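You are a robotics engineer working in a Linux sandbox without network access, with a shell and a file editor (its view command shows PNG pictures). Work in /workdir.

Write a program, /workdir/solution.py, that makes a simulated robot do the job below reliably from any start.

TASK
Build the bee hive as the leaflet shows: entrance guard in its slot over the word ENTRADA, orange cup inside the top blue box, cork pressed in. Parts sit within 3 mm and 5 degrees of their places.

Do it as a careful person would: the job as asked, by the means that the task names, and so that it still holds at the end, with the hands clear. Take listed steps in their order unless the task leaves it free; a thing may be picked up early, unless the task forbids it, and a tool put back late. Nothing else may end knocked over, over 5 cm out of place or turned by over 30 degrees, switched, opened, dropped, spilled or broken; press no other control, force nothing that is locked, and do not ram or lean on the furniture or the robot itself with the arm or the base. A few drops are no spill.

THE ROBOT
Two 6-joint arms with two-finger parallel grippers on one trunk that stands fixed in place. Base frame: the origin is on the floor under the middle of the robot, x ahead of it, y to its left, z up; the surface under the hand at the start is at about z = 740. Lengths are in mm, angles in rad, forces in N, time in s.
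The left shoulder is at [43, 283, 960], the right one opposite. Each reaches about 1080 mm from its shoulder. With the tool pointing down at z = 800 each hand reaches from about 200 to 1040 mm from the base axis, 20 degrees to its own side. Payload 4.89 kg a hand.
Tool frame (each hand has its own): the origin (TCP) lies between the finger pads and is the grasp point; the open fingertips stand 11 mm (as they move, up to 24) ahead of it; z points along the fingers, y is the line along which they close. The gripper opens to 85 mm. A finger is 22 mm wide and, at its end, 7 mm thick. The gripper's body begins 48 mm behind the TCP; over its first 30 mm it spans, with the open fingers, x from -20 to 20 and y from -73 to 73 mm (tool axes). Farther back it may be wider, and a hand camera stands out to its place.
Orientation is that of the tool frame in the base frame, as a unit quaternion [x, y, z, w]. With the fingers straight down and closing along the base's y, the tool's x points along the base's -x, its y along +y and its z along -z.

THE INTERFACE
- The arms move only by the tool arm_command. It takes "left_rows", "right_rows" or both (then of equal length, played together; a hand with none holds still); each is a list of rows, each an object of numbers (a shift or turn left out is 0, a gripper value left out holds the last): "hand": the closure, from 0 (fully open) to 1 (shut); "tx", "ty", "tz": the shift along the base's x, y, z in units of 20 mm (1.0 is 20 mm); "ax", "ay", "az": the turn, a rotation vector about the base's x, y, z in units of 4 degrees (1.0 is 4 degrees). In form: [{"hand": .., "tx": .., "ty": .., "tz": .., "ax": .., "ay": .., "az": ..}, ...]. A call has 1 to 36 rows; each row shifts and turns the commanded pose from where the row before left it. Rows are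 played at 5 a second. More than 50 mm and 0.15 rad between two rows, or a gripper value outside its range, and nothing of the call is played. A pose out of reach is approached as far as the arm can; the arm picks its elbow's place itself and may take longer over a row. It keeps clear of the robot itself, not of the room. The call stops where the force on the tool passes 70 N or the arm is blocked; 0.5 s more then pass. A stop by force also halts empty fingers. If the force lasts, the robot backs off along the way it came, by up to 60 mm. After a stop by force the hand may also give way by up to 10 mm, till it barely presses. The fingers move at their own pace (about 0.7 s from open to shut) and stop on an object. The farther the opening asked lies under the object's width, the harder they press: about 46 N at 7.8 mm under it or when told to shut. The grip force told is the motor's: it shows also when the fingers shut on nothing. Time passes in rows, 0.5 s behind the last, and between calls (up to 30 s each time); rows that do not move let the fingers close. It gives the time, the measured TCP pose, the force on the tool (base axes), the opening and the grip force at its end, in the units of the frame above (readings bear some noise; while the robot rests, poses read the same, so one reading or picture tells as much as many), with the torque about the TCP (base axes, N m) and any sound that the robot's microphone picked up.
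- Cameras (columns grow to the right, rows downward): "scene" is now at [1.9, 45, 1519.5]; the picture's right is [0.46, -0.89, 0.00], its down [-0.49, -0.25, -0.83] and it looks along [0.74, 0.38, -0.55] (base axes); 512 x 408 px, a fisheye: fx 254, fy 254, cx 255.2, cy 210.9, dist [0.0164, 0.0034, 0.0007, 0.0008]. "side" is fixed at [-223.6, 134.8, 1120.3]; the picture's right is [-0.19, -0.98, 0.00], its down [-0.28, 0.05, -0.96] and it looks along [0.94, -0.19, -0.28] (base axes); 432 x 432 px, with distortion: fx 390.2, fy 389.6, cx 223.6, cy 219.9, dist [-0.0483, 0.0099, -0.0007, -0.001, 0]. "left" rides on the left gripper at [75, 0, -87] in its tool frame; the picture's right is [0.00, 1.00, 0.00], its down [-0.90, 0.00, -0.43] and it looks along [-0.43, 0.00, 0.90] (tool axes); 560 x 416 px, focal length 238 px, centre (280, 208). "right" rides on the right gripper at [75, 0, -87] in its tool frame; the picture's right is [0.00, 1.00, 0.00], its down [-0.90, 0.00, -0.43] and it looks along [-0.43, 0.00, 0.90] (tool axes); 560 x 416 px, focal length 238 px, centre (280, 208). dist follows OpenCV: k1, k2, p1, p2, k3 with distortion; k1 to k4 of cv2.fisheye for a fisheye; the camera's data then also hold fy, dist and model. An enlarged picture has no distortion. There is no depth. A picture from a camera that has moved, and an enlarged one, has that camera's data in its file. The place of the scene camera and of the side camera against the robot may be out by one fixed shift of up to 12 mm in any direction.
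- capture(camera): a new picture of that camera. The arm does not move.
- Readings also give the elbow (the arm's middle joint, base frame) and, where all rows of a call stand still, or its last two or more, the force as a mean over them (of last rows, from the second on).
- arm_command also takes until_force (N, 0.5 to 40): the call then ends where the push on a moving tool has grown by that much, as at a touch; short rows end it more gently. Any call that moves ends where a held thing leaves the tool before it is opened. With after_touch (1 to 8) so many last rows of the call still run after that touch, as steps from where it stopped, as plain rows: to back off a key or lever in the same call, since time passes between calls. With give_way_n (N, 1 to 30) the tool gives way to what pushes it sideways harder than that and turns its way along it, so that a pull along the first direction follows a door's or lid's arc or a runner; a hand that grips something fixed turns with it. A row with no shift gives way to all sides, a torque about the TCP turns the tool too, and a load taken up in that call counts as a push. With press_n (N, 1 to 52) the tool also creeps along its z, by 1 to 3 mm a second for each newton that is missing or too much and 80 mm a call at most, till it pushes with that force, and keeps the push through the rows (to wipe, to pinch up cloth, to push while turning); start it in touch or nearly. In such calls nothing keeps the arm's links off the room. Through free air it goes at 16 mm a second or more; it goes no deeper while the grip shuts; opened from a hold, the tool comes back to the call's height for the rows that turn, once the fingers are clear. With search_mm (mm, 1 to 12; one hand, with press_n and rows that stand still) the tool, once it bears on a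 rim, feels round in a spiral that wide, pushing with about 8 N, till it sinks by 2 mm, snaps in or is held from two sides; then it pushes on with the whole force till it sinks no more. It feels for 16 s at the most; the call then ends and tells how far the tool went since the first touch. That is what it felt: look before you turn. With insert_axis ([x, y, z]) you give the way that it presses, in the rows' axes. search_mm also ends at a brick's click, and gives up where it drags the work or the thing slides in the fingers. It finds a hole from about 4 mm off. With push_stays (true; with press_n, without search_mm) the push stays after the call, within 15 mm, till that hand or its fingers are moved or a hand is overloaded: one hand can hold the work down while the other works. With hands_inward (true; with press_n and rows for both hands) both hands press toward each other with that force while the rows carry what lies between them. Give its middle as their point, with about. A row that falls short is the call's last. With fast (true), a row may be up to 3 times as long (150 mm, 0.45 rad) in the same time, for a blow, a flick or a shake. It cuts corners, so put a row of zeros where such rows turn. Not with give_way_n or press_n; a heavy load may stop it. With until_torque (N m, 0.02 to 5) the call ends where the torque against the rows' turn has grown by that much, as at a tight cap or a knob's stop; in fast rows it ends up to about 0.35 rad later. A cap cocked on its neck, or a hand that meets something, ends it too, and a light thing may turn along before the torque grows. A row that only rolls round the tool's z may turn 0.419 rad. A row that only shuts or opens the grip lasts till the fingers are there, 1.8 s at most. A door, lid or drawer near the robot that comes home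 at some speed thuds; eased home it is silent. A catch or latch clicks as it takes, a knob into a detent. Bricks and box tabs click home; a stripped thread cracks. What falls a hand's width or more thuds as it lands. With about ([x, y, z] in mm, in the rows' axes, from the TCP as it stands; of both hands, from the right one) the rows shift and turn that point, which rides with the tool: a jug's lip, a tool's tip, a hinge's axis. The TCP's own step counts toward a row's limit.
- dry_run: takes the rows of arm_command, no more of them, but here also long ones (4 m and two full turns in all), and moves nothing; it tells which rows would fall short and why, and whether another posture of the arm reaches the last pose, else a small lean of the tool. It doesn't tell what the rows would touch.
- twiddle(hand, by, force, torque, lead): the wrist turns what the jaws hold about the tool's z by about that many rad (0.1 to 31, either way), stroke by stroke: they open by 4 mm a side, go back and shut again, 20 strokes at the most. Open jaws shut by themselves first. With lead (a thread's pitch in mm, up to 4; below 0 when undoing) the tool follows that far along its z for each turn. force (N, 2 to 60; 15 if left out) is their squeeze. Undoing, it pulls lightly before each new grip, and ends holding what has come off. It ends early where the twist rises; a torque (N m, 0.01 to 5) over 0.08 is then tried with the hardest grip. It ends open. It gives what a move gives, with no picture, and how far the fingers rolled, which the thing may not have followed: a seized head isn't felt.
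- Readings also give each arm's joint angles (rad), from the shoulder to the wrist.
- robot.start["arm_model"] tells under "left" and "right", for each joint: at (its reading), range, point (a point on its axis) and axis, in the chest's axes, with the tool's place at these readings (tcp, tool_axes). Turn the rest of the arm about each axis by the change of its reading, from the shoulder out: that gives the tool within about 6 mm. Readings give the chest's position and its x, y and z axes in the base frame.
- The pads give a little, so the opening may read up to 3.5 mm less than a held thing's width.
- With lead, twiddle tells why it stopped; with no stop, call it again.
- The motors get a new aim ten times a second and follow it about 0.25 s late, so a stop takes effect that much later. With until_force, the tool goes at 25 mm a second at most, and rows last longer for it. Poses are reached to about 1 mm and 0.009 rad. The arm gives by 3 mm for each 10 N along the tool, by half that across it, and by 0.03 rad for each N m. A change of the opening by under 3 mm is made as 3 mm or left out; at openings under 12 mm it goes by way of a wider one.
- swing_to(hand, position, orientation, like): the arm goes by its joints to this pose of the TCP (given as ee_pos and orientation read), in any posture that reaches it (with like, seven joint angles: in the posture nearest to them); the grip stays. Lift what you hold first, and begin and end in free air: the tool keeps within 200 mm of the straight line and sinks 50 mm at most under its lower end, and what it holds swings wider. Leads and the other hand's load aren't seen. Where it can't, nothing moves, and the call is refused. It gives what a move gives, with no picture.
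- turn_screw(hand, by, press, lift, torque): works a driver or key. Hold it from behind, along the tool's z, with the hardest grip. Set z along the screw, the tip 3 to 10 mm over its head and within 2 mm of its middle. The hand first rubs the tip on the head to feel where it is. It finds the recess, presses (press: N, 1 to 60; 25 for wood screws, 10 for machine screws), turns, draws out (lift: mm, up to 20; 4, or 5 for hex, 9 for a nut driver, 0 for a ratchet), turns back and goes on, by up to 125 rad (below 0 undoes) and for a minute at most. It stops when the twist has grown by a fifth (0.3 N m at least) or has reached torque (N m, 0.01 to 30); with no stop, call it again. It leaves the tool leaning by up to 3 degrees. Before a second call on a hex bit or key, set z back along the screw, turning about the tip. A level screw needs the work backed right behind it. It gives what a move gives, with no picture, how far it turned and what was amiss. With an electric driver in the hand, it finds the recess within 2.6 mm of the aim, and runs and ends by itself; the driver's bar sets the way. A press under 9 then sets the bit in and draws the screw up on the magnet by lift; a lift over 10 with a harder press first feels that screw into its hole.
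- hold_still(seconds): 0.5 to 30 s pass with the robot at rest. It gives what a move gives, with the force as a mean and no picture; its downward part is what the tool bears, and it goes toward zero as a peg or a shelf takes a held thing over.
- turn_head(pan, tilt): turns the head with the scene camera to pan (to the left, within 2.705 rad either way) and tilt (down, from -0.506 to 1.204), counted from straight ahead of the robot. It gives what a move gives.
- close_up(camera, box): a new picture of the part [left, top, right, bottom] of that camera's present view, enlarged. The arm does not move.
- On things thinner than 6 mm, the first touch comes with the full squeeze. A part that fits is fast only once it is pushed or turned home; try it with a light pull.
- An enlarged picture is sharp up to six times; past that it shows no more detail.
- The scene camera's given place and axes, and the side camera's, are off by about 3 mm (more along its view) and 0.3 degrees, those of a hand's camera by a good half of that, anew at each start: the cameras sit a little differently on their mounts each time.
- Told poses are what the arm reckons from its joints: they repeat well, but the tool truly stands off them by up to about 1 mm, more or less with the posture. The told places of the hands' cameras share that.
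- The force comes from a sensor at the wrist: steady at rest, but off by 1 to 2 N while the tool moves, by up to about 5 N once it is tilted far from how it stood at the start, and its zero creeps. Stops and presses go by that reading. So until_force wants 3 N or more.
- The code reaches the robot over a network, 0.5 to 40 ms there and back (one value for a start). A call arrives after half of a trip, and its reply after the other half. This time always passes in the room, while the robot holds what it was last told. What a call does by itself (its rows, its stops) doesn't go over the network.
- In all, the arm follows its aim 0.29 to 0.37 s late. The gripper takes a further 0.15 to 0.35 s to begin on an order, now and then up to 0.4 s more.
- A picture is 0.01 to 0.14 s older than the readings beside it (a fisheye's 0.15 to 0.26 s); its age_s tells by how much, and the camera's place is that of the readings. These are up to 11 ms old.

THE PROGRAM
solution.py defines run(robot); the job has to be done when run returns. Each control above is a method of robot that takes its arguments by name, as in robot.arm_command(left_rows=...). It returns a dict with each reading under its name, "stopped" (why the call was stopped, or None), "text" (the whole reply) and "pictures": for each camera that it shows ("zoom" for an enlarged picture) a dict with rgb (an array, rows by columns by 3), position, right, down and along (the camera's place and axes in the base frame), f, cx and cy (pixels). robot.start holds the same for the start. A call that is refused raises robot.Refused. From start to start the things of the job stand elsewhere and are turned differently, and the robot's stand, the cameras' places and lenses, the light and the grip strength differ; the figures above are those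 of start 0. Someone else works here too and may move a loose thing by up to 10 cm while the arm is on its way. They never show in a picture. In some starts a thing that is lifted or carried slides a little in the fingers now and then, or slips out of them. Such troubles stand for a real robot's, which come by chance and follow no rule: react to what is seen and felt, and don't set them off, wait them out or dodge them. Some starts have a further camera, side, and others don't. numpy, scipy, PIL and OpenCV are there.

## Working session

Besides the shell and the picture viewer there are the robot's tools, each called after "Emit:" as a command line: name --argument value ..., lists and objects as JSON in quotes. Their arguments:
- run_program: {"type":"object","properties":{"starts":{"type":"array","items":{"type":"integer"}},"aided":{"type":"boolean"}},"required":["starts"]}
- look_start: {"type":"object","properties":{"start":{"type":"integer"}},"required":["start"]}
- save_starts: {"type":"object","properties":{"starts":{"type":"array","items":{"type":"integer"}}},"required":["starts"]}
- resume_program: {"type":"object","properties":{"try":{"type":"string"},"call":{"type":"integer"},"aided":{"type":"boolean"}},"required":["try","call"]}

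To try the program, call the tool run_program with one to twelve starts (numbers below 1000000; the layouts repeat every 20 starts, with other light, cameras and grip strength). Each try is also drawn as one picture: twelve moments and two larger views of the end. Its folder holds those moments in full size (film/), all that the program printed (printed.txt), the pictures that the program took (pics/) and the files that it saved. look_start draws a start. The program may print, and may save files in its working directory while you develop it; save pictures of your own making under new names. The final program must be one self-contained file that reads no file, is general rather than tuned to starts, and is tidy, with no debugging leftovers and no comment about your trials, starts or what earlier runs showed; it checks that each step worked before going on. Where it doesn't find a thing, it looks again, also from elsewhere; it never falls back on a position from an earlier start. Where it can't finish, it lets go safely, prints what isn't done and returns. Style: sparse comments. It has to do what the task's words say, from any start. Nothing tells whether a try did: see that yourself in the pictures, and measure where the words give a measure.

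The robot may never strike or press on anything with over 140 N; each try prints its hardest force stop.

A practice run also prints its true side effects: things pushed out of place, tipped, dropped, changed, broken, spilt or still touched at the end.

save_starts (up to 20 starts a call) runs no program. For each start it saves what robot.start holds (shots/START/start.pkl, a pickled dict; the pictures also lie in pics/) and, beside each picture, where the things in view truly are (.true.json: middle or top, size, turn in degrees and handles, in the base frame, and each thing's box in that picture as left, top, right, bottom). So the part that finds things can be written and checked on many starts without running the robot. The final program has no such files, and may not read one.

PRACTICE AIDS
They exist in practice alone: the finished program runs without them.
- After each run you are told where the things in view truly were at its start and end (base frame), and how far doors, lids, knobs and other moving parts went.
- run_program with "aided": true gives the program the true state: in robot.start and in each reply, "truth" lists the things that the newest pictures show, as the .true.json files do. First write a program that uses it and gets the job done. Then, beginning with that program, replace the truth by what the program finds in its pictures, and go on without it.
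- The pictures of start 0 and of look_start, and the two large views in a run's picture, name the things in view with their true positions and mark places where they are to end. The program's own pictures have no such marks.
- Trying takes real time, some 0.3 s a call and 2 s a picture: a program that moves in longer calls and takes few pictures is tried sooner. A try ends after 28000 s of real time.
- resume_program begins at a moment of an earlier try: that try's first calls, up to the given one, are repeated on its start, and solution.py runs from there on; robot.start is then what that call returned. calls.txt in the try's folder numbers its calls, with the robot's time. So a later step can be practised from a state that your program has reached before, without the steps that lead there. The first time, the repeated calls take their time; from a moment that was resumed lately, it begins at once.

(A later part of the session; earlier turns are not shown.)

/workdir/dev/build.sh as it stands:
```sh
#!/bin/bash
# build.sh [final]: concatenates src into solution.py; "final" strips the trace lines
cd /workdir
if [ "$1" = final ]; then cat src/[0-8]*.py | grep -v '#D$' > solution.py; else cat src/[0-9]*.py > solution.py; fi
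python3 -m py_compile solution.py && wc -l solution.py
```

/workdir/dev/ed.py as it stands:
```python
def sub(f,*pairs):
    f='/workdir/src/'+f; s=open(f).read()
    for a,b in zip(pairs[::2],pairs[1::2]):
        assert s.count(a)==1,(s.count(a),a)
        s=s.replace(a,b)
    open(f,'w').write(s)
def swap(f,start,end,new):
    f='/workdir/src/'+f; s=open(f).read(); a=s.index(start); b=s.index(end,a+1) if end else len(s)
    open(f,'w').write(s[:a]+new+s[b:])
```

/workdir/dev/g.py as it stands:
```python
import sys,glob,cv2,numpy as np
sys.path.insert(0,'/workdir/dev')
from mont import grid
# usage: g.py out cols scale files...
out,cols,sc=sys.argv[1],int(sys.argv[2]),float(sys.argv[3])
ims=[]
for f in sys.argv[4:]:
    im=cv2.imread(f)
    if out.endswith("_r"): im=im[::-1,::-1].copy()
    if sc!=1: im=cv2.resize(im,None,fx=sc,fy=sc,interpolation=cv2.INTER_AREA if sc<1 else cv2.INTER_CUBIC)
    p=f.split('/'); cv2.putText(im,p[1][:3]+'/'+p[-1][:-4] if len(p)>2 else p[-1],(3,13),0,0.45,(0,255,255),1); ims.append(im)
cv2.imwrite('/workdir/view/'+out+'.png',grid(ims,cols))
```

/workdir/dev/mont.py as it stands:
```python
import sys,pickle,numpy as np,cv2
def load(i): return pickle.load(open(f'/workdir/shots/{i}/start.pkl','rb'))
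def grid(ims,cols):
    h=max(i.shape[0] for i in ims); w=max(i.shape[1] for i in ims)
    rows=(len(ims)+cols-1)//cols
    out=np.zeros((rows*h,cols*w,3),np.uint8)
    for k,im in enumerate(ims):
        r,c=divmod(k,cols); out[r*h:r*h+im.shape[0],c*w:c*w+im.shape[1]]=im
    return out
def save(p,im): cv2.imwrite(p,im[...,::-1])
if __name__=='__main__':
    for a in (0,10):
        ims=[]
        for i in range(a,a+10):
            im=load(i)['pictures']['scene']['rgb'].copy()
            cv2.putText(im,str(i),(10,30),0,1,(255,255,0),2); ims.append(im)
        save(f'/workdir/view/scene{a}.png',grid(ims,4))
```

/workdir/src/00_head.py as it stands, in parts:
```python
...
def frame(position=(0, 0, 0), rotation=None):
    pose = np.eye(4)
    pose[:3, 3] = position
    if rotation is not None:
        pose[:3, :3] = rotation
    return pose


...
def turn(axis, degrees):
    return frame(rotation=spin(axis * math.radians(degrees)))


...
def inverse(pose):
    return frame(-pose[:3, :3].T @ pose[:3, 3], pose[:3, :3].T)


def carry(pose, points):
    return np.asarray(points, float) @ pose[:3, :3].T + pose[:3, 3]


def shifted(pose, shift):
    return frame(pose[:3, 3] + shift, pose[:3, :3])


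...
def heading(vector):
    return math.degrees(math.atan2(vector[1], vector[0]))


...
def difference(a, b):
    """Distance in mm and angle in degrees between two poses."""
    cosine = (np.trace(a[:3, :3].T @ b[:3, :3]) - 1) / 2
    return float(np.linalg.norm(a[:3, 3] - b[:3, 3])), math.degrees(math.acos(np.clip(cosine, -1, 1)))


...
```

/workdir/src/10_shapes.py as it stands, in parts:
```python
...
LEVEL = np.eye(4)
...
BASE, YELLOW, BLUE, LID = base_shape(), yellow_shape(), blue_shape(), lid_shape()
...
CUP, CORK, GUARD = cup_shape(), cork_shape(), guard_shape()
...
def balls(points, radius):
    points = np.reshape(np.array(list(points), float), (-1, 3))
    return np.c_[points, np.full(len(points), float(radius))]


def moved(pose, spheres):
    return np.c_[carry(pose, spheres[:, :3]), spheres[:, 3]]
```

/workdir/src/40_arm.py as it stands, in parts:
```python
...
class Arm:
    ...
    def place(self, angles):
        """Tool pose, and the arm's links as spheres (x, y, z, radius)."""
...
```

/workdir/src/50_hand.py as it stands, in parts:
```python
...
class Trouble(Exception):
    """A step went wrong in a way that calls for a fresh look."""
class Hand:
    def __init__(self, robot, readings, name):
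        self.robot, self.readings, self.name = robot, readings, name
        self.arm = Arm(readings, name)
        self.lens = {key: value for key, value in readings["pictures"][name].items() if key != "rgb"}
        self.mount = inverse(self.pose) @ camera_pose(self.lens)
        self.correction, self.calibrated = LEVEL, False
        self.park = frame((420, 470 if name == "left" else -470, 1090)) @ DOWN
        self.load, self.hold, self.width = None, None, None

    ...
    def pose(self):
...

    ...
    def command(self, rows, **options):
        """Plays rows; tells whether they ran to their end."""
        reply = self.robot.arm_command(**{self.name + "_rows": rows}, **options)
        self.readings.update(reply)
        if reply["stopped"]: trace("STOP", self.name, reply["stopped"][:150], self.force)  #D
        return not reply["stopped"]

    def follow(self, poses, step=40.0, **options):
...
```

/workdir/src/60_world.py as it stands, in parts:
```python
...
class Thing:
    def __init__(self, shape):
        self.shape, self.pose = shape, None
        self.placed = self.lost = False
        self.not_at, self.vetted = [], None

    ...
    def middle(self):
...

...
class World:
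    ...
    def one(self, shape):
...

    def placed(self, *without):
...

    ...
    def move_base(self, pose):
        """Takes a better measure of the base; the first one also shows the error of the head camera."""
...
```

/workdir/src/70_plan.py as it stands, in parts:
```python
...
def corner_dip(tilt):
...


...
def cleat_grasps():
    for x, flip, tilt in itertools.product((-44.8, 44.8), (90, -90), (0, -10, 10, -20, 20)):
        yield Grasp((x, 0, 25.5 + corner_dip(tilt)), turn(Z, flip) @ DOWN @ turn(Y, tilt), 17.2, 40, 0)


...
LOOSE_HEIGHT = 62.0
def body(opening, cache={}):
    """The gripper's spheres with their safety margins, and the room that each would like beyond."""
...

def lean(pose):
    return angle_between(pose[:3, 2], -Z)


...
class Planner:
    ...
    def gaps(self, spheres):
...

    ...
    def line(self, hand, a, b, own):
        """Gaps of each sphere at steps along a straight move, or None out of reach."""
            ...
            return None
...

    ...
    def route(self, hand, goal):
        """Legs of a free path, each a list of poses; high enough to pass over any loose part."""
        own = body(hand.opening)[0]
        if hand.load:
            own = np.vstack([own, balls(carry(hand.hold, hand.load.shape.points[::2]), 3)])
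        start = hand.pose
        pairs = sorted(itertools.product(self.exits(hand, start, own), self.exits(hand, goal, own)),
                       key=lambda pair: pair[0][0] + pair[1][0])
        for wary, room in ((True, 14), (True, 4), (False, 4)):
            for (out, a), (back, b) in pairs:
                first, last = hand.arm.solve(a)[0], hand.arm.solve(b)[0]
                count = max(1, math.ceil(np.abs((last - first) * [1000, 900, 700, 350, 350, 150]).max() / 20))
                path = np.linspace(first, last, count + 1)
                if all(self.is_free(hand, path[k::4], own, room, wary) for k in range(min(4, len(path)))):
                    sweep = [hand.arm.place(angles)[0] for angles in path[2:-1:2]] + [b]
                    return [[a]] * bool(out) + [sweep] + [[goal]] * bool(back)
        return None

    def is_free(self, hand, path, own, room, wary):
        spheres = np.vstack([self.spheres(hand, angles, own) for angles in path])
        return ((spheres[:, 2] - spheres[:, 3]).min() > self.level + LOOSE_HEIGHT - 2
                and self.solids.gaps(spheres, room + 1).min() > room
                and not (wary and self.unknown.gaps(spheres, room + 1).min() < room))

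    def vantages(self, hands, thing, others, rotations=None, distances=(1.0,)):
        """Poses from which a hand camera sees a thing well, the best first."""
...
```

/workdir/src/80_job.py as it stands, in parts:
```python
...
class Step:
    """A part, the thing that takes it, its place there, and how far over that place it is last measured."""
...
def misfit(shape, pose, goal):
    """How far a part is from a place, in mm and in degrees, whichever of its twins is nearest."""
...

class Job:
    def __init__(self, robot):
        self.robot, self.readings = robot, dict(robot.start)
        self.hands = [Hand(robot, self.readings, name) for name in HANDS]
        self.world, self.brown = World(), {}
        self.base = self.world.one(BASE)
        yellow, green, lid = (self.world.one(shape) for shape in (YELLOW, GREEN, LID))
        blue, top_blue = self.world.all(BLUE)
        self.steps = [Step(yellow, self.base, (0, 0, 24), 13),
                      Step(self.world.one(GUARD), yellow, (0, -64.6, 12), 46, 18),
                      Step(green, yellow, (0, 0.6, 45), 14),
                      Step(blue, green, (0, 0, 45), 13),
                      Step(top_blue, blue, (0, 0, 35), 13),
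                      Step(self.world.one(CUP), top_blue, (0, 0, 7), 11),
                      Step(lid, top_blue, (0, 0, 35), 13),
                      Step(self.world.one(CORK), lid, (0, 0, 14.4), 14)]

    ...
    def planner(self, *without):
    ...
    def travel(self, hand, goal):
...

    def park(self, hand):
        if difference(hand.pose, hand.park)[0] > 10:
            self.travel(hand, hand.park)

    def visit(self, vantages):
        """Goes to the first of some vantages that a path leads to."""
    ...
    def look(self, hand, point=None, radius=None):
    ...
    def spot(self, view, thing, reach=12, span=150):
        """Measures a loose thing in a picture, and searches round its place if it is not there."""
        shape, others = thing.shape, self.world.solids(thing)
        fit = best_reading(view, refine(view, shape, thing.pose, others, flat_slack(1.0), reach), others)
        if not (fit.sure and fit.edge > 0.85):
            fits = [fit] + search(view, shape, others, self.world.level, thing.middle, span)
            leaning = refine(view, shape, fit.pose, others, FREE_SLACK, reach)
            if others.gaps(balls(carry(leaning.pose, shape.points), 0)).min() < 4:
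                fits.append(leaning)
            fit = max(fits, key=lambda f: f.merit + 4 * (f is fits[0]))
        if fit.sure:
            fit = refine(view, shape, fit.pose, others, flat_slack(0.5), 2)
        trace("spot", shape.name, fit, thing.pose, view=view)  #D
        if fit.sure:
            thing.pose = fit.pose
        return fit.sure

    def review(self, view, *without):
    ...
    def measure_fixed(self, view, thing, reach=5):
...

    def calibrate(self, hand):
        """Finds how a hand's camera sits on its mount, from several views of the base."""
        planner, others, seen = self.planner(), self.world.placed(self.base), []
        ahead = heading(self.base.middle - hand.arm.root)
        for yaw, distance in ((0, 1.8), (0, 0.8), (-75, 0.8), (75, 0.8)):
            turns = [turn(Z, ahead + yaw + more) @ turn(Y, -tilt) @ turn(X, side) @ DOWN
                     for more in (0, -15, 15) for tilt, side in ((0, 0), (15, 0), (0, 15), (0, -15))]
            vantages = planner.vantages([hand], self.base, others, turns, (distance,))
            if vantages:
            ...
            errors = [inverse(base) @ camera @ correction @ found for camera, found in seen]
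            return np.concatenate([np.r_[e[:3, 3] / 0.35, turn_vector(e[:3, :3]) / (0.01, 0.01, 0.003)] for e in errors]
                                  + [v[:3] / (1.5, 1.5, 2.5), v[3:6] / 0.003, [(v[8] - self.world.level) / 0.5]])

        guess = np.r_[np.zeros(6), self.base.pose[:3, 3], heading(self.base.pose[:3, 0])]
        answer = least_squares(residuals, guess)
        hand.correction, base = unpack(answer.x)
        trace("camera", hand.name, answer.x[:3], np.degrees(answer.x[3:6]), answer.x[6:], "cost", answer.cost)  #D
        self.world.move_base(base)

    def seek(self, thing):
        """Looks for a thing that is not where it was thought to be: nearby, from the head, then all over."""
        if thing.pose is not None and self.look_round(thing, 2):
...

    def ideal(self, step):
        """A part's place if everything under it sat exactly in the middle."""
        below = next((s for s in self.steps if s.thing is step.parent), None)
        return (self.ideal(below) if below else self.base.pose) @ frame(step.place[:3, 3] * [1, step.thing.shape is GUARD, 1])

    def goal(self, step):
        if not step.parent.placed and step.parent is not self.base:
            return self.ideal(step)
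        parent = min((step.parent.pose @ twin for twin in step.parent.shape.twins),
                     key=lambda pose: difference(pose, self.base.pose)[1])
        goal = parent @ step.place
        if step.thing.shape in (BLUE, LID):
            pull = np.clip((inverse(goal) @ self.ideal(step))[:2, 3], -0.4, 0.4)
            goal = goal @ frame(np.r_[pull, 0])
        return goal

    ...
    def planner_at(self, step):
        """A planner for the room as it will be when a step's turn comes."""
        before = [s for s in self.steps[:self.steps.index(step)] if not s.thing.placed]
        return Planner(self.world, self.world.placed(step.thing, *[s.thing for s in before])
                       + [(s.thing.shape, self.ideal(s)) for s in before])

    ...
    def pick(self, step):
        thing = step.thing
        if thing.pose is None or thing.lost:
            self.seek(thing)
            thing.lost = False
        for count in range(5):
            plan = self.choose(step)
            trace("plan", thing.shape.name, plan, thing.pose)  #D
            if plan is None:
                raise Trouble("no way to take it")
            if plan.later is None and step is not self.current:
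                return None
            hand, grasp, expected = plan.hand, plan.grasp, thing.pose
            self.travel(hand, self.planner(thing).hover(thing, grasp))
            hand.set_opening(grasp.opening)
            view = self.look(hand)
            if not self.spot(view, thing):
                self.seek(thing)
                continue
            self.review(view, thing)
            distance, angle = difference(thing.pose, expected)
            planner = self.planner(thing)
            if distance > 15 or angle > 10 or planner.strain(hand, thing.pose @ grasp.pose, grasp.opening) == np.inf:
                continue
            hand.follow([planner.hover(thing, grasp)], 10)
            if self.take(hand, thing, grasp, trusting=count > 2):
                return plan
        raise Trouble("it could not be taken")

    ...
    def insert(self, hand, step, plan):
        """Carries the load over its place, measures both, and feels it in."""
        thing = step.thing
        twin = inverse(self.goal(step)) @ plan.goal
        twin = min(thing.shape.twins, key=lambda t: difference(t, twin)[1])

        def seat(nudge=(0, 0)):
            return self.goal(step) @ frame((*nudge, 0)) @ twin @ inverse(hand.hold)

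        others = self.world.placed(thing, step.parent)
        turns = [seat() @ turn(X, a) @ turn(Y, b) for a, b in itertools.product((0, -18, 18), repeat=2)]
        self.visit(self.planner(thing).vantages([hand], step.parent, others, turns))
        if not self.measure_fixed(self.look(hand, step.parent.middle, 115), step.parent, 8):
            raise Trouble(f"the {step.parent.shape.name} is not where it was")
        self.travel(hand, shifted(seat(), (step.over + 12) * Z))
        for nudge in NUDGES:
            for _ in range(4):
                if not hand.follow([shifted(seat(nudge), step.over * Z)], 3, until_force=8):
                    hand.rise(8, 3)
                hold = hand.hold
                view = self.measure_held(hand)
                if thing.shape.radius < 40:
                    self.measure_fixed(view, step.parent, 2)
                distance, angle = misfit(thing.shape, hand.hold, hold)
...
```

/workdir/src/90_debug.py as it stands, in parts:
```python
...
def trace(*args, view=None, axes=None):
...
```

View /workdir/runs/011_start24/film.png

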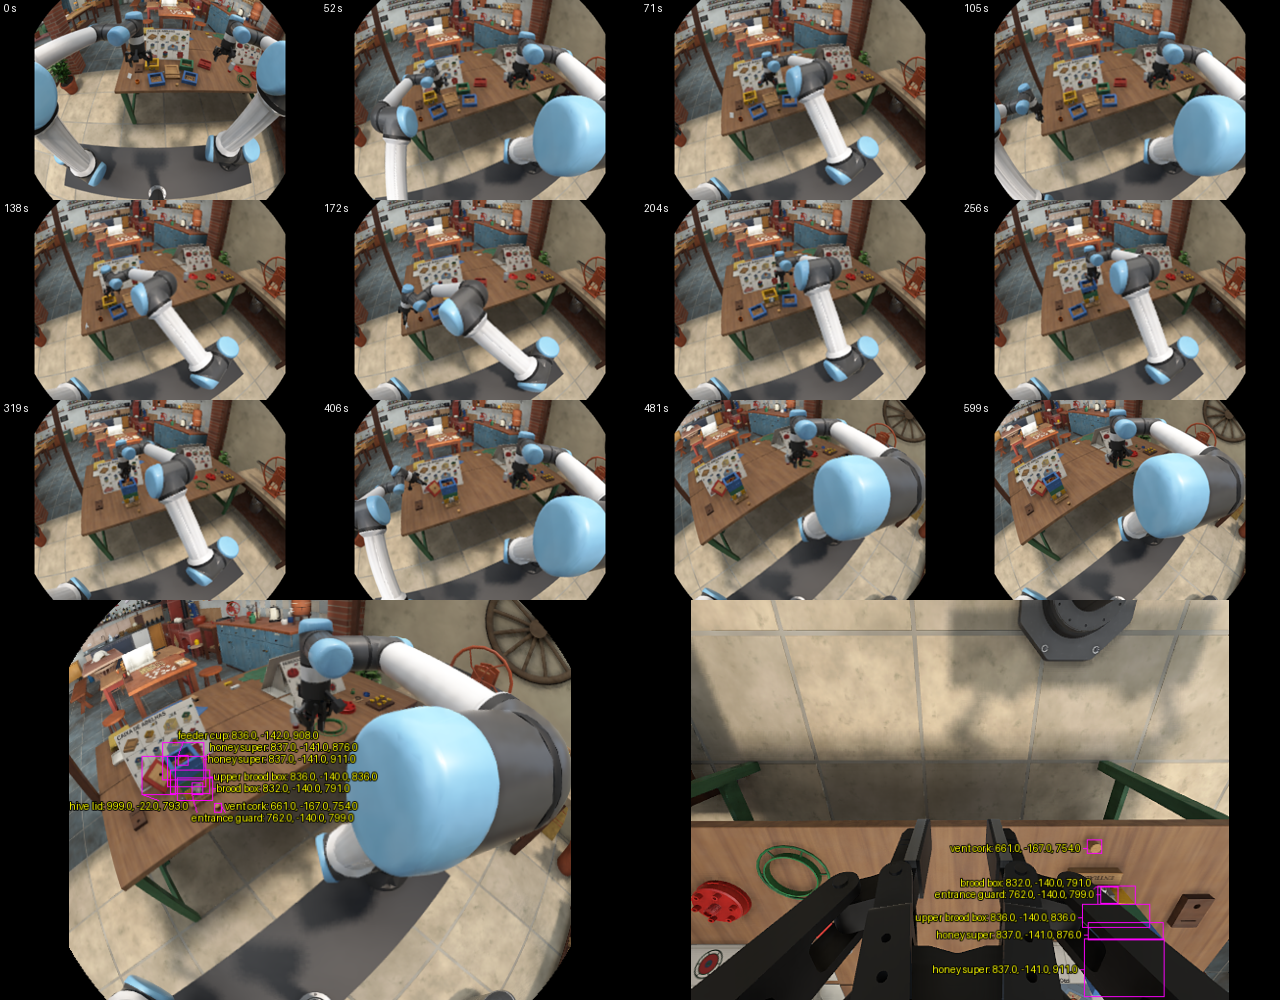

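```bash
cd /workdir && R=runs/011_start24; python3 dev/g.py a 3 0.75 $R/f036.jpg $R/f037.jpg $R/f038.jpg $R/f050.jpg $R/f051.jpg $R/f052.jpg $R/f063.jpg $R/f064.jpg $R/f065.jpg; python3 - <<'E'
import pickle,numpy as np
log=pickle.load(open('runs/011_start24/log.pkl','rb'))
for k in list(range(97,107))+list(range(143,153))+list(range(189,198)):
    n,a,r=log[k]
    rows=a.get('right_rows')
    print(k,n,len(rows) if rows else '', r.get('time'), r.get('right_ee_pos'), r.get('right_ft_force'), r.get('right_wrist_torque'), r.get('right_finger_gap'), r.get('right_grip_force'), [x for x in r if 'sound' in x and r[x]])
print(log[195][2]['text'][:900])
E
```

```text
97 arm_command 3 212.4 [855.1, -272.4, 791.0] [-0.8, 0.0, 0.0] [0.05, -0.03, -0.01] 17.2 29.9 []
98 arm_command 4 214.1 [855.0, -272.9, 810.9] [0.1, 0.0, -1.4] [0.03, 0.09, -0.02] 16.8 30.1 []
99 close_up  None None None None None None []
100 arm_command 3 216.3 [855.2, -272.1, 910.1] [-0.6, 0.0, -2.1] [0.06, 0.01, -0.02] 16.8 29.5 []
101 arm_command 11 219.2 [856.3, -270.8, 935.1] [-0.2, -0.5, -2.3] [0.18, -0.03, -0.02] 16.8 30.0 []
102 close_up  None None None None None None []
103 arm_command 6 221.3 [835.6, -86.9, 886.8] [-0.8, -0.5, -1.9] [0.19, -0.12, -0.01] 16.8 29.4 []
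104 arm_command 4 222.8 [836.2, -86.9, 875.0] [-0.3, -0.8, -1.8] [0.16, -0.03, 0.02] 16.8 30.0 []
105 close_up  None None None None None None []
106 arm_command 4 224.8 [835.8, -87.7, 884.0] [-0.1, -0.2, -2.1] [0.14, -0.01, -0.01] 16.8 29.7 []
143 arm_command 3 278.7 [709.9, 51.3, 781.8] [-0.8, -0.2, 0.2] [0.02, -0.1, -0.03] 17.2 29.7 []
144 arm_command 4 280.2 [709.9, 51.1, 801.8] [-0.4, -0.5, -2.0] [0.16, -0.06, -0.02] 16.8 30.3 []
145 close_up  None None None None None None []
146 arm_command 4 282.6 [709.8, 51.1, 961.3] [-0.6, -0.3, -2.0] [0.11, -0.06, -0.03] 16.8 29.9 []
147 arm_command 12 285.7 [858.7, -75.3, 1034.1] [0.4, -0.2, -2.0] [0.01, 0.1, -0.02] 16.8 29.8 []
148 close_up  None None None None None None []
149 arm_command 4 287.4 [784.4, -141.0, 956.4] [-0.3, -0.7, -1.0] [0.12, 0.03, 0.01] 16.8 29.6 []
150 arm_command 4 288.9 [783.7, -140.4, 945.5] [0.0, -0.1, -0.8] [0.03, 0.03, -0.02] 16.8 29.6 []
151 close_up  None None None None None None []
152 arm_command 4 291.0 [783.3, -140.8, 956.9] [-0.4, 0.0, -2.0] [0.01, 0.03, -0.03] 16.8 29.5 []
189 arm_command 3 346.2 [907.4, -462.3, 789.9] [-0.1, -0.2, 0.7] [0.08, 0.04, 0.01] 16.0 29.8 []
190 arm_command 4 347.7 [907.2, -462.4, 809.7] [-1.0, -0.2, -1.9] [0.07, -0.09, -0.02] 16.0 29.3 []
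191 close_up  None None None None None None []
192 arm_command 4 350.0 [907.4, -462.5, 969.3] [-0.1, -0.1, -1.8] [0.08, 0.06, -0.01] 16.0 30.2 []
193 arm_command 29 356.6 [812.3, -16.0, 1057.0] [0.0, -0.5, -2.2] [0.0, -0.02, -0.03] 16.0 29.3 []
194 close_up  None None None None None None []
195 arm_command 7 358.1 [833.4, -121.8, 1018.8] [-0.1, -0.9, 0.4] [0.14, 0.0, 0.01] 0.0 24.4 []
196 arm_command 3 360.1 [833.5, -122.1, 1018.7] [-0.1, 0.0, -0.1] [0.02, -0.02, -0.01] 32.0 0.0 []
197 arm_command 26 366.2 [419.9, -470.0, 1089.8] [0.1, -0.4, 0.5] [0.08, 0.01, 0.01] 32.0 0.0 []
time: 358.1
left_ee_pos: [421.0, 469.8, 1089.9]
left_orientation: [0.002, 1.0, -0.001, 0.001]
left_ft_force: [-0.8, 0.6, 0.6]
left_wrist_torque: [-0.08, -0.12, 0.02]
left_finger_gap: 40.0
left_grip_force: 0.0
left_joint angles: [-0.515, -0.367, 0.0, 2.0, 1.634, 1.569, -0.518]
left_elbow: [-69.1, 339.2, 1357.1]
right_ee_pos: [833.4, -121.8, 1018.8]
right_orientation: [-0.007, 0.998, 0.004, 0.057]
right_ft_force: [-0.1, -0.9, 0.4]
right_wrist_torque: [0.14, 0.0, 0.01]
right_finger_gap: 0.0
right_grip_force: 24.4
right_joint angles: [0.209, 0.784, 0.0, 0.822, 1.721, 1.587, 0.195]
right_elbow: [352.1, -350.9, 1261.1]
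right joints allow a turn about the tool's z of: [2.793, -3.142]
chest position: [-0.1, 0.2, 960.0]
chest axes: [[1.0, 0.0, 0.0], [0.0, 1.0, -0.0001], [0.0, 0.0001, 1.0]]
head pan, tilt: [-0.419, 0.78]
heard: thud
stopped in row 5 (right hand): the held thing left the tool; the 
```

View /workdir/view/a.png

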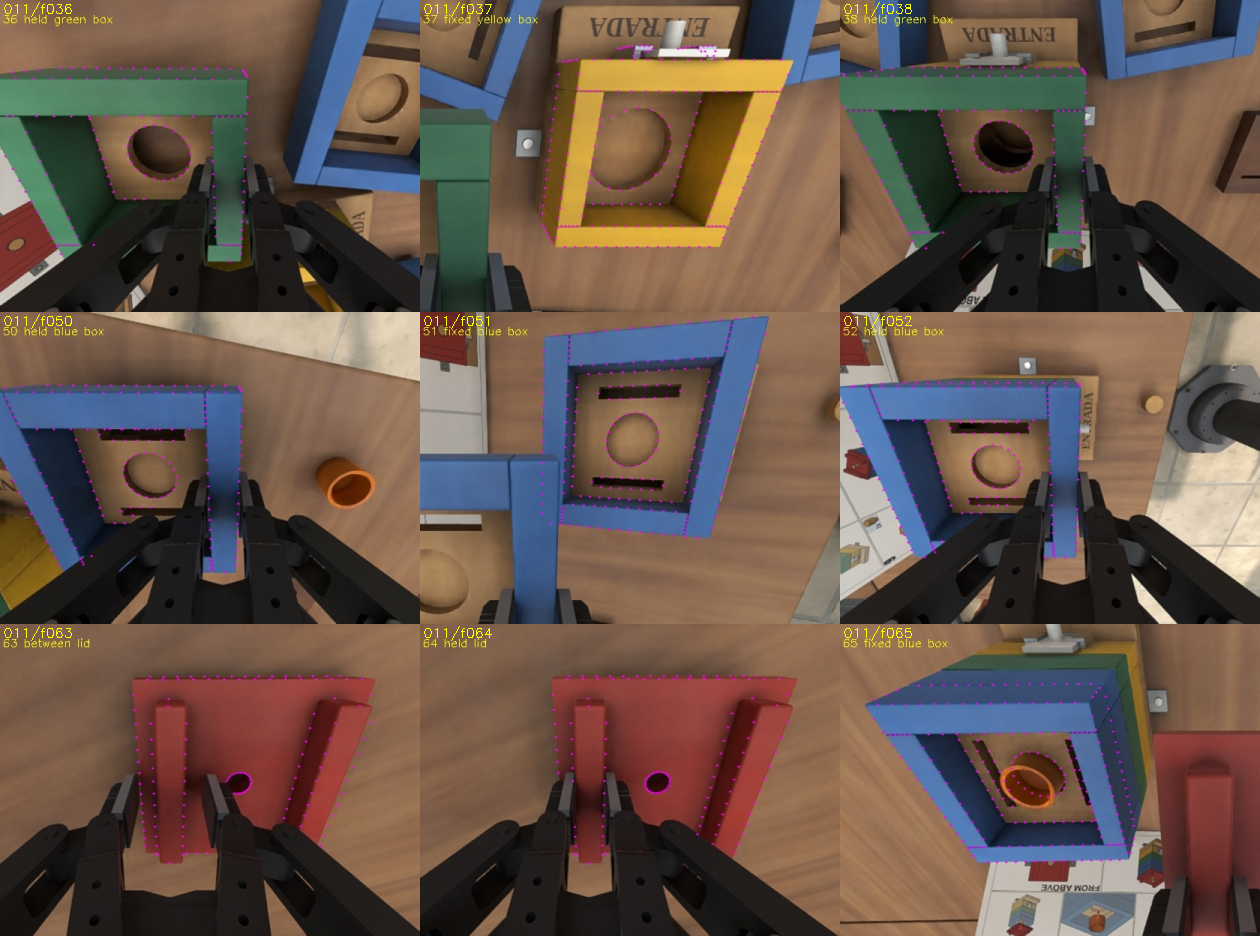

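```bash
cd /workdir && python3 - <<'E'
exec(open('dev/ed.py').read())
sub('80_job.py',
'Step(self.world.one(CUP), top_blue, (0, 0, 7), 11)','Step(self.world.one(CUP), top_blue, (0, 0, 5), 13)',
'''        if step.thing.shape in (BLUE, LID):
            pull = np.clip((inverse(goal) @ self.ideal(step))[:2, 3], -0.4, 0.4)
            goal = goal @ frame(np.r_[pull, 0])
''','''        if step.thing.shape in (BLUE, LID):
            pull = np.clip((inverse(goal) @ self.ideal(step))[:2, 3], -0.8, 0.8)
            goal = goal @ frame(np.r_[pull, 0]) @ turn(Z, np.clip(heading((inverse(goal) @ self.base.pose)[:3, 0]), -0.6, 0.6))
''',
'''        others = self.world.placed(thing, step.parent)
        turns = [seat() @ turn(X, a) @ turn(Y, b) for a, b in itertools.product((0, -18, 18), repeat=2)]
        self.visit(self.planner(thing).vantages([hand], step.parent, others, turns))
        if not self.measure_fixed(self.look(hand, step.parent.middle, 115), step.parent, 8):
            raise Trouble(f"the {step.parent.shape.name} is not where it was")
        self.travel(hand, shifted(seat(), (step.over + 12) * Z))
''','''        self.bring(hand, shifted(seat(), (step.over + 16) * Z))
''',
'''            hand, grasp, expected = plan.hand, plan.grasp, thing.pose
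''','''            hand, grasp, expected = plan.hand, plan.grasp, thing.pose
            if plan.later is None and step.parent.seen_by is not hand:
                self.measure_parent(step, plan)
''',
'''    def calibrate(self, hand):''','''    def measure_parent(self, step, plan):
        """Measures what takes a part with the hand that will bring it, held much as it will be then."""
        hand, parent = plan.hand, step.parent
        turns = [plan.goal @ plan.grasp.pose @ turn(X, a) @ turn(Y, b) for a, b in itertools.product((0, -18, 18), repeat=2)]
        self.visit(self.planner().vantages([hand], parent, self.world.placed(parent), turns, (0.6, 0.9)))
        if not self.measure_fixed(self.look(hand, parent.middle, 115), parent, 8):
            raise Trouble(f"the {parent.shape.name} is not where it was")
        parent.seen_by = hand

    def calibrate(self, hand):''',
'''        self.world.move_base(base)

''','''        self.world.move_base(base)
        self.base.seen_by, hand.base = hand, base

''',
'''        thing.pose = fit.pose
        distance, angle = misfit(shape, fit.pose, self.goal(step))
''','''        thing.pose, thing.seen_by = fit.pose, hand
        distance, angle = misfit(shape, fit.pose, self.goal(step))
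''',
'''    def park(self, hand):''','''    def bring(self, hand, goal):
        """Carries the load low over the table, and lifts it only beside the hive."""
        way = self.planner(hand.load).beside(hand, goal)
        self.travel(hand, way[0])
        if not hand.follow(way[1:]):
            raise Trouble("stopped on the way")

    def park(self, hand):''',
'''    def ideal(self, step):
        """A part's place if everything under it sat exactly in the middle."""
        below = next((s for s in self.steps if s.thing is step.parent), None)
        return (self.ideal(below) if below else self.base.pose) @ frame(step.place[:3, 3] * [1, step.thing.shape is GUARD, 1])
''','''    def ideal(self, step):
        """A part's place if everything under it sat exactly in the middle."""
        below = next((s for s in self.steps if s.thing is step.parent), None)
        base = step.parent.seen_by.base if step.parent.seen_by else self.base.pose
        return (self.ideal(below) if below else base) @ frame(step.place[:3, 3] * [1, step.thing.shape is GUARD, 1])
''')
swap('80_job.py','    def ideal(self, step):','    def goal(self, step):','''    def ideal(self, step, base):
        """A part's place if everything under it sat exactly in the middle."""
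        below = next((s for s in self.steps if s.thing is step.parent), None)
        return (self.ideal(below, base) if below else base) @ frame(step.place[:3, 3] * [1, step.thing.shape is GUARD, 1])

''')
sub('80_job.py','            return self.ideal(step)\n','            return self.ideal(step, self.base.pose)\n',
'''            pull = np.clip((inverse(goal) @ self.ideal(step))[:2, 3], -0.8, 0.8)
            goal = goal @ frame(np.r_[pull, 0]) @ turn(Z, np.clip(heading((inverse(goal) @ self.base.pose)[:3, 0]), -0.6, 0.6))
''','''            off = inverse(goal) @ self.ideal(step, step.parent.seen_by.base)
            goal = goal @ frame(np.clip(off[:3, 3], -0.8, 0.8) * [1, 1, 0]) @ turn(Z, np.clip(heading(off[:3, 0]), -0.6, 0.6))
''','self.ideal(s)) for s in before','self.ideal(s, self.base.pose)) for s in before')
sub('60_world.py','self.not_at, self.vetted = [], None','self.not_at, self.vetted, self.seen_by = [], None, None')
sub('50_hand.py','self.correction, self.calibrated = LEVEL, False','self.correction, self.base = LEVEL, None')
sub('70_plan.py','''        own = body(hand.opening)[0]
        if hand.load:
            own = np.vstack([own, balls(carry(hand.hold, hand.load.shape.points[::2]), 3)])
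        start = hand.pose
''','''        own, start = laden(hand), hand.pose
''','''def lean(pose):''','''def laden(hand):
    """The spheres of a gripper and its load."""
    own = body(hand.opening)[0]
    return np.vstack([own, balls(carry(hand.hold, hand.load.shape.points[::2]), 3)]) if hand.load else own


def lean(pose):''',
'''    def is_free(self''','''    def beside(self, hand, goal):
        """Poses that lead from low beside a high goal up and across to it."""
        own, ways = laden(hand), [(np.inf, [goal])]
        sink = moved(goal, own)[:, 2].min() - self.level - LOOSE_HEIGHT - 10
        for yaw, distance in itertools.product(range(0, 360, 30), range(90, 220, 30)) if sink > 30 else ():
            high = shifted(goal, distance * turn(Z, yaw)[:3, 0])
            low = shifted(high, -sink * Z)
            up = self.line(hand, high, low, own)
            if up is not None and up.min() > 12 and self.unknown.gaps(moved(low, own)).min() > 5:
                across = self.line(hand, goal, high, own)
                if across is not None and across.min() > 4:
                    ways.append((2 * distance + difference(hand.pose, low)[0], [low, high, goal]))
        return min(ways, key=lambda way: way[0])[1]

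    def is_free(self''',
'25.5 + corner_dip(tilt)','24.5 + corner_dip(tilt)')
sub('50_hand.py','''        if reply["stopped"]: trace("STOP", self.name, reply["stopped"][:150], self.force)  #D
''','''        if reply["stopped"] and "as much as was asked" not in reply["stopped"]: trace("STOP", self.name, reply["stopped"][:110], self.force, self.pose[:3, 3], reply["time"])  #D
''')
E
dev/build.sh; cat > dev/tr.sh <<'E'
#!/bin/bash
# tr.sh RUNGLOB [regex]: compact trace
for d in /workdir/runs/$1*; do echo "== $d"; grep -E "${2:-.}" $d/trace.txt | grep -v ' find ' | cut -c1-${3:-200}; done
E
chmod +x dev/tr.sh; python3 -c "
import json;d=json.load(open('/workdir/shots/4/pics/000_scene.true.json'));print(str(d)[:600])"
```

```text
1825 solution.py
{'time_s': 0.0, 'things': [{'name': 'entrance guard', 'centre': [781.0, 224.0, 753.0], 'size': [40.0, 20.0, 44.0], 'yaw': 58.0, 'tilt': 38, 'foot_top_z': [730.0, 777.0], 'box': [195, 177, 205, 190]}, {'name': 'brood box', 'centre': [912.0, 35.0, 766.0], 'size': [124.0, 132.0, 52.0], 'yaw': -91.0, 'tilt': 0, 'foot_top_z': [740.0, 792.0], 'box': [231, 147, 260, 173]}, {'name': 'upper brood box', 'centre': [907.0, -283.0, 766.0], 'size': [124.0, 124.0, 52.0], 'yaw': 167.0, 'tilt': 0, 'foot_top_z': [740.0, 792.0], 'box': [300, 148, 330, 176]}, {'name': 'honey super', 'centre': [717.0, -1.0, 761.0]
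```

Emit:
run_program --starts '[40,41,42,43]'

```text
start 40: the program ran to its end; ended at 183 s after 76 calls; force stops 0; side effects: none; picture: runs/012_start40/film.png
truly, at the start (base frame, mm): entrance guard middle [448.0, 289.0, 753.0], turned 162.0 degrees; brood box middle [626.0, 158.0, 766.0], turned -73.0 degrees; upper brood box middle [863.0, -48.0, 766.0], turned -51.0 degrees; honey super middle [473.0, 67.0, 761.0], turned -130.0 degrees; honey super middle [723.0, -198.0, 761.0], turned 154.0 degrees; feeder cup middle [396.0, 150.0, 753.0], turned -41.0 degrees; hive lid middle [888.0, -319.0, 760.0], turned 168.0 degrees; vent cork middle [551.0, -73.0, 754.0], turned 122.0 degrees; leaflet middle [847.0, 249.0, 873.0], turned -42.0 degrees; parts block middle [516.0, 240.0, 748.0], turned -45.0 degrees
truly, at the end (base frame, mm): entrance guard middle [638.0, -55.0, 799.0], turned -45.0 degrees; brood box middle [687.0, -6.0, 791.0], turned -45.0 degrees; upper brood box middle [863.0, -48.0, 766.0], turned -51.0 degrees; honey super middle [473.0, 67.0, 761.0], turned -130.0 degrees; honey super middle [723.0, -198.0, 761.0], turned 154.0 degrees; feeder cup middle [396.0, 150.0, 753.0], turned -41.0 degrees; hive lid middle [888.0, -319.0, 760.0], turned 168.0 degrees; vent cork middle [551.0, -73.0, 754.0], turned 122.0 degrees; parts block middle [516.0, 240.0, 748.0], turned -45.0 degrees
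yellow box: in its place
guard: no way to take it
guard: no way to take it
Stopped: the guard could not be put in its place
Not done: guard, green box, blue box, blue box, cup, lid, cork

start 41: the program ran to its end; ended at 345 s after 172 calls; force stops 0; side effects: none; picture: runs/012_start41/film.png
truly, at the start (base frame, mm): entrance guard middle [660.0, 308.0, 753.0], turned -94.0 degrees; brood box middle [861.0, 125.0, 766.0], turned -90.0 degrees; upper brood box middle [879.0, -177.0, 766.0], turned -12.0 degrees; honey super middle [677.0, 135.0, 761.0], turned -151.0 degrees; honey super middle [673.0, -290.0, 761.0], turned -9.0 degrees; feeder cup middle [914.0, -44.0, 753.0], turned -54.0 degrees; hive lid middle [904.0, -342.0, 760.0], turned 178.0 degrees; vent cork middle [992.0, 248.0, 754.0], turned 63.0 degrees; feeder bottle middle [830.0, -645.0, 822.0], turned 180.0 degrees; parts block middle [835.0, 255.0, 748.0], turned -90.0 degrees
truly, at the end (base frame, mm): entrance guard middle [712.0, -40.0, 799.0], turned -90.0 degrees; brood box middle [781.0, -41.0, 791.0], turned -90.0 degrees; upper brood box middle [785.0, -40.0, 836.0], turned -90.0 degrees; honey super middle [785.0, -40.0, 876.0], turned -90.0 degrees; honey super middle [785.0, -41.0, 911.0], turned -90.0 degrees; feeder cup middle [783.0, -227.0, 753.0], turned -99.0 degrees; hive lid middle [904.0, -342.0, 760.0], turned 178.0 degrees; vent cork middle [992.0, 248.0, 754.0], turned 63.0 degrees
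yellow box: in its place
guard: in its place
green box: in its place
blue box: in its place
blue box: in its place
cup: stopped on the way
Stopped: it cannot be made out in the fingers
Not done: cup, lid, cork

start 42: the program ran to its end; ended at 189 s after 83 calls; force stops 0; side effects: none; picture: runs/012_start42/film.png
truly, at the start (base frame, mm): entrance guard middle [913.0, 57.0, 753.0], turned -162.0 degrees; brood box middle [856.0, 176.0, 766.0], turned -100.0 degrees; upper brood box middle [865.0, -143.0, 766.0], turned -70.0 degrees; honey super middle [671.0, 195.0, 761.0], turned -89.0 degrees; honey super middle [671.0, -145.0, 761.0], turned -99.0 degrees; feeder cup middle [622.0, 6.0, 753.0], turned -115.0 degrees; hive lid middle [738.0, -336.0, 760.0], turned 52.0 degrees; vent cork middle [633.0, 59.0, 754.0], turned 100.0 degrees; parts block middle [835.0, 305.0, 748.0], turned -90.0 degrees
truly, at the end (base frame, mm): entrance guard middle [913.0, 57.0, 753.0], turned -162.0 degrees; brood box middle [780.0, 11.0, 791.0], turned -90.0 degrees; upper brood box middle [865.0, -143.0, 766.0], turned -70.0 degrees; honey super middle [671.0, 195.0, 761.0], turned -89.0 degrees; honey super middle [671.0, -145.0, 761.0], turned -99.0 degrees; feeder cup middle [622.0, 6.0, 753.0], turned -115.0 degrees; hive lid middle [738.0, -336.0, 760.0], turned 52.0 degrees; vent cork middle [633.0, 59.0, 754.0], turned 100.0 degrees
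guard: no way to take it
yellow box: something is in the way on the table
yellow box: in its place
guard: no way to take it
guard: no way to take it
guard: no way to take it
Stopped: the guard could not be put in its place
Not done: guard, green box, blue box, blue box, cup, lid, cork

start 43: the program ran to its end; ended at 746 s after 373 calls; force stops 0; side effects: hive lid on the floor; picture: runs/012_start43/film.png
truly, at the start (base frame, mm): entrance guard middle [679.0, 442.0, 753.0], turned 19.0 degrees; brood box middle [898.0, 226.0, 766.0], turned -14.0 degrees; upper brood box middle [934.0, -90.0, 766.0], turned 13.0 degrees; honey super middle [737.0, 253.0, 761.0], turned -173.0 degrees; honey super middle [749.0, -188.0, 761.0], turned 1.0 degrees; feeder cup middle [677.0, 386.0, 753.0], turned 27.0 degrees; hive lid middle [895.0, -364.0, 760.0], turned 165.0 degrees; vent cork middle [658.0, 91.0, 754.0], turned -8.0 degrees; feeder bottle middle [880.0, -545.0, 822.0], turned 180.0 degrees; parts block middle [885.0, 355.0, 748.0], turned -90.0 degrees
truly, at the end (base frame, mm): entrance guard middle [762.0, 59.0, 799.0], turned -89.0 degrees; brood box middle [831.0, 59.0, 791.0], turned -89.0 degrees; upper brood box middle [836.0, 59.0, 836.0], turned 91.0 degrees; honey super middle [836.0, 58.0, 911.0], turned -89.0 degrees; honey super middle [836.0, 59.0, 876.0], turned 91.0 degrees; feeder cup middle [836.0, 59.0, 913.0], turned 26.0 degrees; hive lid middle [1286.0, -50.0, 20.0], turned -119.0 degrees; vent cork middle [803.0, 83.0, 914.0], turned -2.0 degrees
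yellow box: in its place
guard: in its place
green box: in its place
blue box: in its place
blue box: in its place
cup: in its place
lid: in its place
cork: it is nowhere to be seen
Stopped: the cork could not be put in its place
Not done: cork
```

```bash
cd /workdir && dev/tr.sh 012_start40 | tail -n +11 | grep -v 'parts block' | cut -c1-170; dev/tr.sh 012_start43 | grep -A60 'plan cup' | tail -n 62 | grep -v 'parts block' | cut -c1-190 | tail -45
```

```text
c25 27s camera right [-0.62, 0.02, -1.69] [0.05, -0.02, -0.0] [688.86, -3.25, 739.94, -44.85] cost 1.56
c25 27s plan guard [left cost 1.8 later None drop 14.0 place lean 19 cam 45 at [643.0, -49.0, 776.0]] from [448.0, 275.0, 741.0] lean 19
c25 27s plan cup [left cost 0.9 later None drop 0.0 place lean 0 cam -180 at [689.0, -3.0, 894.0]] from [401.0, 154.0, 740.0] lean 0
c25 28s plan cork [right cost 0.5 later None drop 0.0 place lean 0 cam -180 at [689.0, -3.0, 938.0]] from [556.0, -71.0, 740.0] lean 0
c25 28s plan yellow box [left cost 0.2 later None drop 0.0 place lean 0 cam 135 at [689.0, -3.0, 764.0]] from [634.0, 161.0, 740.0] lean 0
c28 28s #9 fixed base [[689.3, -3.8, 740.0] yaw -45.1 tilt 0.3 e0.86 c0.95 s1.00 m56] d[0.4, -0.6, 0.1] w[0.2, -0.3, -0.2]
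c31 28s #10 spot yellow box [[629.2, 158.6, 739.4] yaw -72.6 tilt 0.0 e0.96 c0.98 s0.88 m65 r0] d[-5.2, -2.5, -0.6] w[-0.0, -0.0, 0.3]
c34 28s #11 between yellow box [[629.4, 158.7, 739.3] yaw -72.7 tilt 0.1 e0.93 c0.99 s0.75 m53 r0] d[0.2, 0.1, -0.1] w[-0.0, -0.0, -0.1]
c35 28s grip 16.70 70.60 [-0.3, 0.1, 0.3]
c37 28s #12 held yellow box [[629.3, 158.9, 759.0] yaw -72.6 tilt 0.1 e0.90 c0.95 s0.79 m49 r0] d[0.1, -0.3, 0.1] w[0.1, 0.1, -0.1]
c42 28s #13 held yellow box [[689.9, -5.1, 777.2] yaw -44.9 tilt 0.5 e0.91 c0.98 s0.79 m50 r0] d[-0.1, -0.0, 0.1] w[-0.1, -0.0, -0.0]
c44 28s lower [0.57, -0.01, -0.26] [-0.9, 0.3, 0.9] [0.11, -0.01, -0.01]
c47 28s #14 check yellow box [[689.3, -4.1, 764.2] yaw -45.4 tilt 0.1 e0.90 c0.98 s0.88 m58 r0] d[0.3, 0.0, 0.2] w[-0.2, -0.0, -0.4]
c47 28s plan guard [left cost 1.8 later None drop 14.0 place lean 19 cam 45 at [643.0, -49.0, 776.0]] from [448.0, 275.0, 741.0] lean 19
c50 29s #15 spot guard [[442.2, 270.4, 740.9] yaw 162.3 tilt 38.0 e0.99 c0.97 s1.00 m29] d[-6.0, -4.6, -0.4] w[0.0, -0.0, 0.2]
c53 29s #17 between guard [[442.4, 270.4, 740.2] yaw 162.4 tilt 38.0 e0.99 c0.95 s1.00 m35] d[0.1, -0.0, -0.7] w[0.0, -0.0, 0.1]
c54 29s grip 40.00 21.40 [-0.3, 0.0, 0.2]
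c56 29s #18 held guard [[442.2, 270.3, 759.5] yaw 162.3 tilt 38.5 e0.94 c0.89 s1.00 m30] d[-0.3, -0.3, 0.7] w[0.1, 0.5, -0.3]
c61 30s #19 held guard [[641.6, -52.0, 826.0] yaw -43.3 tilt 10.6 e0.61 c0.42 s0.92 m6] d[-0.6, -0.2, -3.4] w[-2.5, -10.4, -1.2]
c61 30s #20 fixed yellow box [[689.8, -3.5, 764.3] yaw -45.5 tilt 0.0 e0.98 c0.99 s0.34 m27 r0] d[0.4, 0.6, 0.1] w[-0.0, -0.0, -0.1]
c63 30s #21 held guard [[645.8, -45.6, 819.8] yaw -46.8 tilt 10.5 e0.92 c0.32 s1.00 m21] d[0.6, 0.2, 3.4] w[2.3, 10.1, 0.6]
c63 30s #22 fixed yellow box [[689.6, -3.7, 764.3] yaw -45.5 tilt 0.0 e0.96 c0.99 s0.36 m26 r0] d[-0.2, -0.2, 0.0] w[0.0, -0.0, -0.0]
c65 30s #23 held guard [[641.9, -51.4, 822.1] yaw -45.0 tilt 5.0 e0.66 c0.31 s0.99 m8] d[-1.9, 0.4, 0.6] w[-1.2, -5.1, -0.1]
c65 30s #24 fixed yellow box [[690.0, -3.2, 764.0] yaw -45.5 tilt 0.0 e0.99 c0.99 s0.35 m28 r0] d[0.4, 0.5, -0.3] w[-0.0, 0.0, 0.1]
c67 31s #25 held guard [[647.5, -44.4, 822.9] yaw -46.2 tilt 9.0 e0.90 c0.30 s0.97 m19] d[2.4, -0.3, -0.1] w[1.3, 8.7, 0.2]
c67 31s #26 fixed yellow box [[689.9, -3.5, 764.4] yaw -45.5 tilt 0.0 e0.98 c0.99 s0.36 m27 r0] d[-0.1, -0.3, 0.4] w[-0.0, -0.0, -0.0]
c69 31s guard 12.00 [-0.4, -0.1, 2.67] [-0.6, -0.6, 0.0]
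c72 31s #27 check guard [[644.3, -48.5, 774.5] yaw -45.9 tilt 1.1 e0.85 c0.00 s0.40 m-99] d[0.2, 0.2, -2.0] w[1.1, 0.1, -0.4]
c75 31s #28 spot guard [[642.5, -49.7, 776.3] yaw -46.7 tilt 0.0 e0.98 c0.88 s0.72 m15] d[-1.3, -0.9, -0.1] w[0.0, -0.0, -1.2]
c75 34s plan guard None from [642.0, -50.0, 776.0]
c75 36s plan guard None from [642.0, -50.0, 776.0]
c235 47s #67 held lid [[894.7, -363.6, 758.3] yaw 164.6 tilt 1.7 e0.80 c0.82 s0.85 m24] d[-0.2, -0.8, 0.7] w[1.6, -0.6, 0.2]
c240 47s #68 held lid [[835.5, 61.9, 938.0] yaw -89.7 tilt 1.6 e0.84 c0.91 s0.85 m27] d[0.2, 0.3, -0.5] w[-1.5, 0.3, -0.2]
c242 47s #69 held lid [[835.9, 60.9, 937.6] yaw -89.6 tilt 0.1 e0.84 c0.90 s0.85 m27] d[-0.0, -0.0, 0.1] w[-0.4, 0.1, -0.0]
c244 47s lower [0.38, -0.14, -0.01] [-0.1, 1.2, 0.2] [-0.16, -0.05, -0.03]
c247 47s #70 check lid [[836.4, 60.4, 924.9] yaw -90.3 tilt 0.1 e0.86 c0.92 s0.96 m33] d[-0.2, 0.5, 0.3] w[-0.2, 0.0, -0.2]
c247 48s plan cork [left cost 0.9 later None drop 0.0 place lean 15 cam 135 at [836.0, 60.0, 939.0]] from [659.0, 92.0, 740.0] lean 15
c250 48s #71 fixed lid [[835.3, 58.6, 925.0] yaw -90.6 tilt 0.1 e0.82 c0.97 s0.99 m31] d[-1.1, -1.7, 0.1] w[-0.1, -0.0, -0.3]
c254 48s #72 spot cork [[657.7, 89.7, 739.6] yaw -0.0 tilt 0.1 e0.91 c0.73 s1.00 m18] d[-1.4, -2.2, -0.5] w[-0.0, -0.0, -0.0]
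c257 48s #73 between cork [[657.5, 89.7, 739.8] yaw -0.2 tilt 0.1 e0.91 c0.62 s1.00 m27] d[-0.3, -0.0, 0.3] w[-0.0, -0.0, -0.2]
c258 48s grip 24.10 49.20 [0.2, 0.1, 0.4]
c260 48s #74 held cork [[658.6, 88.9, 759.6] yaw -0.3 tilt 1.6 e0.85 c0.60 s0.88 m20] d[-0.6, -0.8, 0.4] w[-0.2, -1.5, 0.1]
c265 49s #75 held cork [[835.6, 59.3, 953.4] yaw -15.4 tilt 0.2 e0.91 c0.56 s0.88 m23] d[0.4, -0.1, -0.5] w[-0.1, 0.4, 0.0]
c265 49s #76 fixed lid [[834.5, 59.8, 925.5] yaw -90.1 tilt 0.1 e0.71 c0.93 s0.65 m15] d[-0.8, 1.2, 0.5] w[-0.0, -0.0, 0.5]
c267 49s lower [-0.11, -0.02, 7.04] [0.4, -0.6, 1.7] [0.08, 0.04, 0.01]
c268 49s STOP left stopped in row 5 (left hand): it sank and bears again, or is held from two sides; the commanded pose is now th [-0.8, 1.1, 3.7] [833.4, 61.0, 975.2] 512.60
c268 49s cork [1.59, -3.02, -1.76] [-0.8, 1.1, 3.7] time: 512.6
left_ee_pos: [833.4, 61.0, 975.2]
left_orientation: [0.38, 0.916, -0.047, 0.124]
left_ft_force: [-0.8, 1.1, 3.7]
left_mean force: [-0.48, -0.1, 8.1]
left_wrist_torque: [-0.07, 0.05, -0.02]
left_finger_gap: 24.1
left_grip_force: 48.7
left_joint angles: [0.239, 0.782, 0.0, 0.983, 1.997, 1.442, -0.532]
left_elbow: [349.2, 342.1, 1260.9]
right_ee_pos: [419.9, -469.7, 1089.5]
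right_orientat
c274 49s lower [-0.11, 0.31, -2.31] [0.1, 0.0, 2.6] [0.02, 0.03, 0.01]
c275 49s press [-0.51, 0.31, -4.21] [-5.9, 3.6, 50.7] time: 529.6
left_ee_pos: [834.0, 60.2, 988.3]
left_orientation: [0.38, 0.925, 0.0, 0.01]
left_ft_force: [-5.9, 3.6, 50.7]
left_mean force: [-5.14, 3.4, 43.26]
left_wrist_torque: [0.13, 0.2, 0.01]
left_finger_gap: 0.0
left_grip_force: 40.3
left_joint angles: [0.276, 0.962, 0.0, 0.55, 1.529, 1.567, -0
c278 49s #77 check cork [[836.6, 57.2, 937.4] yaw -15.1 tilt 0.1 e0.91 c0.61 s0.72 m16] d[2.7, 2.1, -2.5] w[0.1, 0.2, 75.0]
c278 49s plan cork [left cost 2.9 later None drop 0.0 place lean 15 cam 135 at [835.0, 60.0, 940.0]] from [837.0, 57.0, 937.0] lean 15
c282 49s #78 spot cork [[836.6, 56.7, 936.9] yaw -15.4 tilt 0.1 e0.93 c0.61 s0.62 m14] d[-0.0, -0.5, -0.5] w[-0.0, -0.0, -0.3]
c285 50s #79 between cork [[836.1, 57.5, 938.1] yaw -16.3 tilt 0.1 e0.96 c0.61 s0.61 m19] d[-0.5, 0.7, 1.2] w[-0.0, -0.0, -0.9]
c286 50s grip 23.70 48.60 [-0.7, -0.7, 0.0]
c288 50s #80 held cork [[836.5, 55.2, 957.3] yaw -16.3 tilt 1.8 e0.75 c0.61 s0.85 m14] d[-1.3, -0.9, 1.6] w[-0.1, -1.9, 0.0]
c294 51s #81 held cork [[843.7, 52.3, 951.7] yaw 6.3 tilt 36.6 e0.87 c0.64 s0.95 m16] d[-1.5, 0.3, 5.3] w[-1.6, -36.5, -0.1]
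c294 51s #82 fixed lid [[834.8, 59.3, 925.7] yaw -88.5 tilt 0.1 e0.36 c0.00 s0.65 m-100] d[0.3, -0.5, 0.2] w[-0.0, -0.0, 1.6]
```

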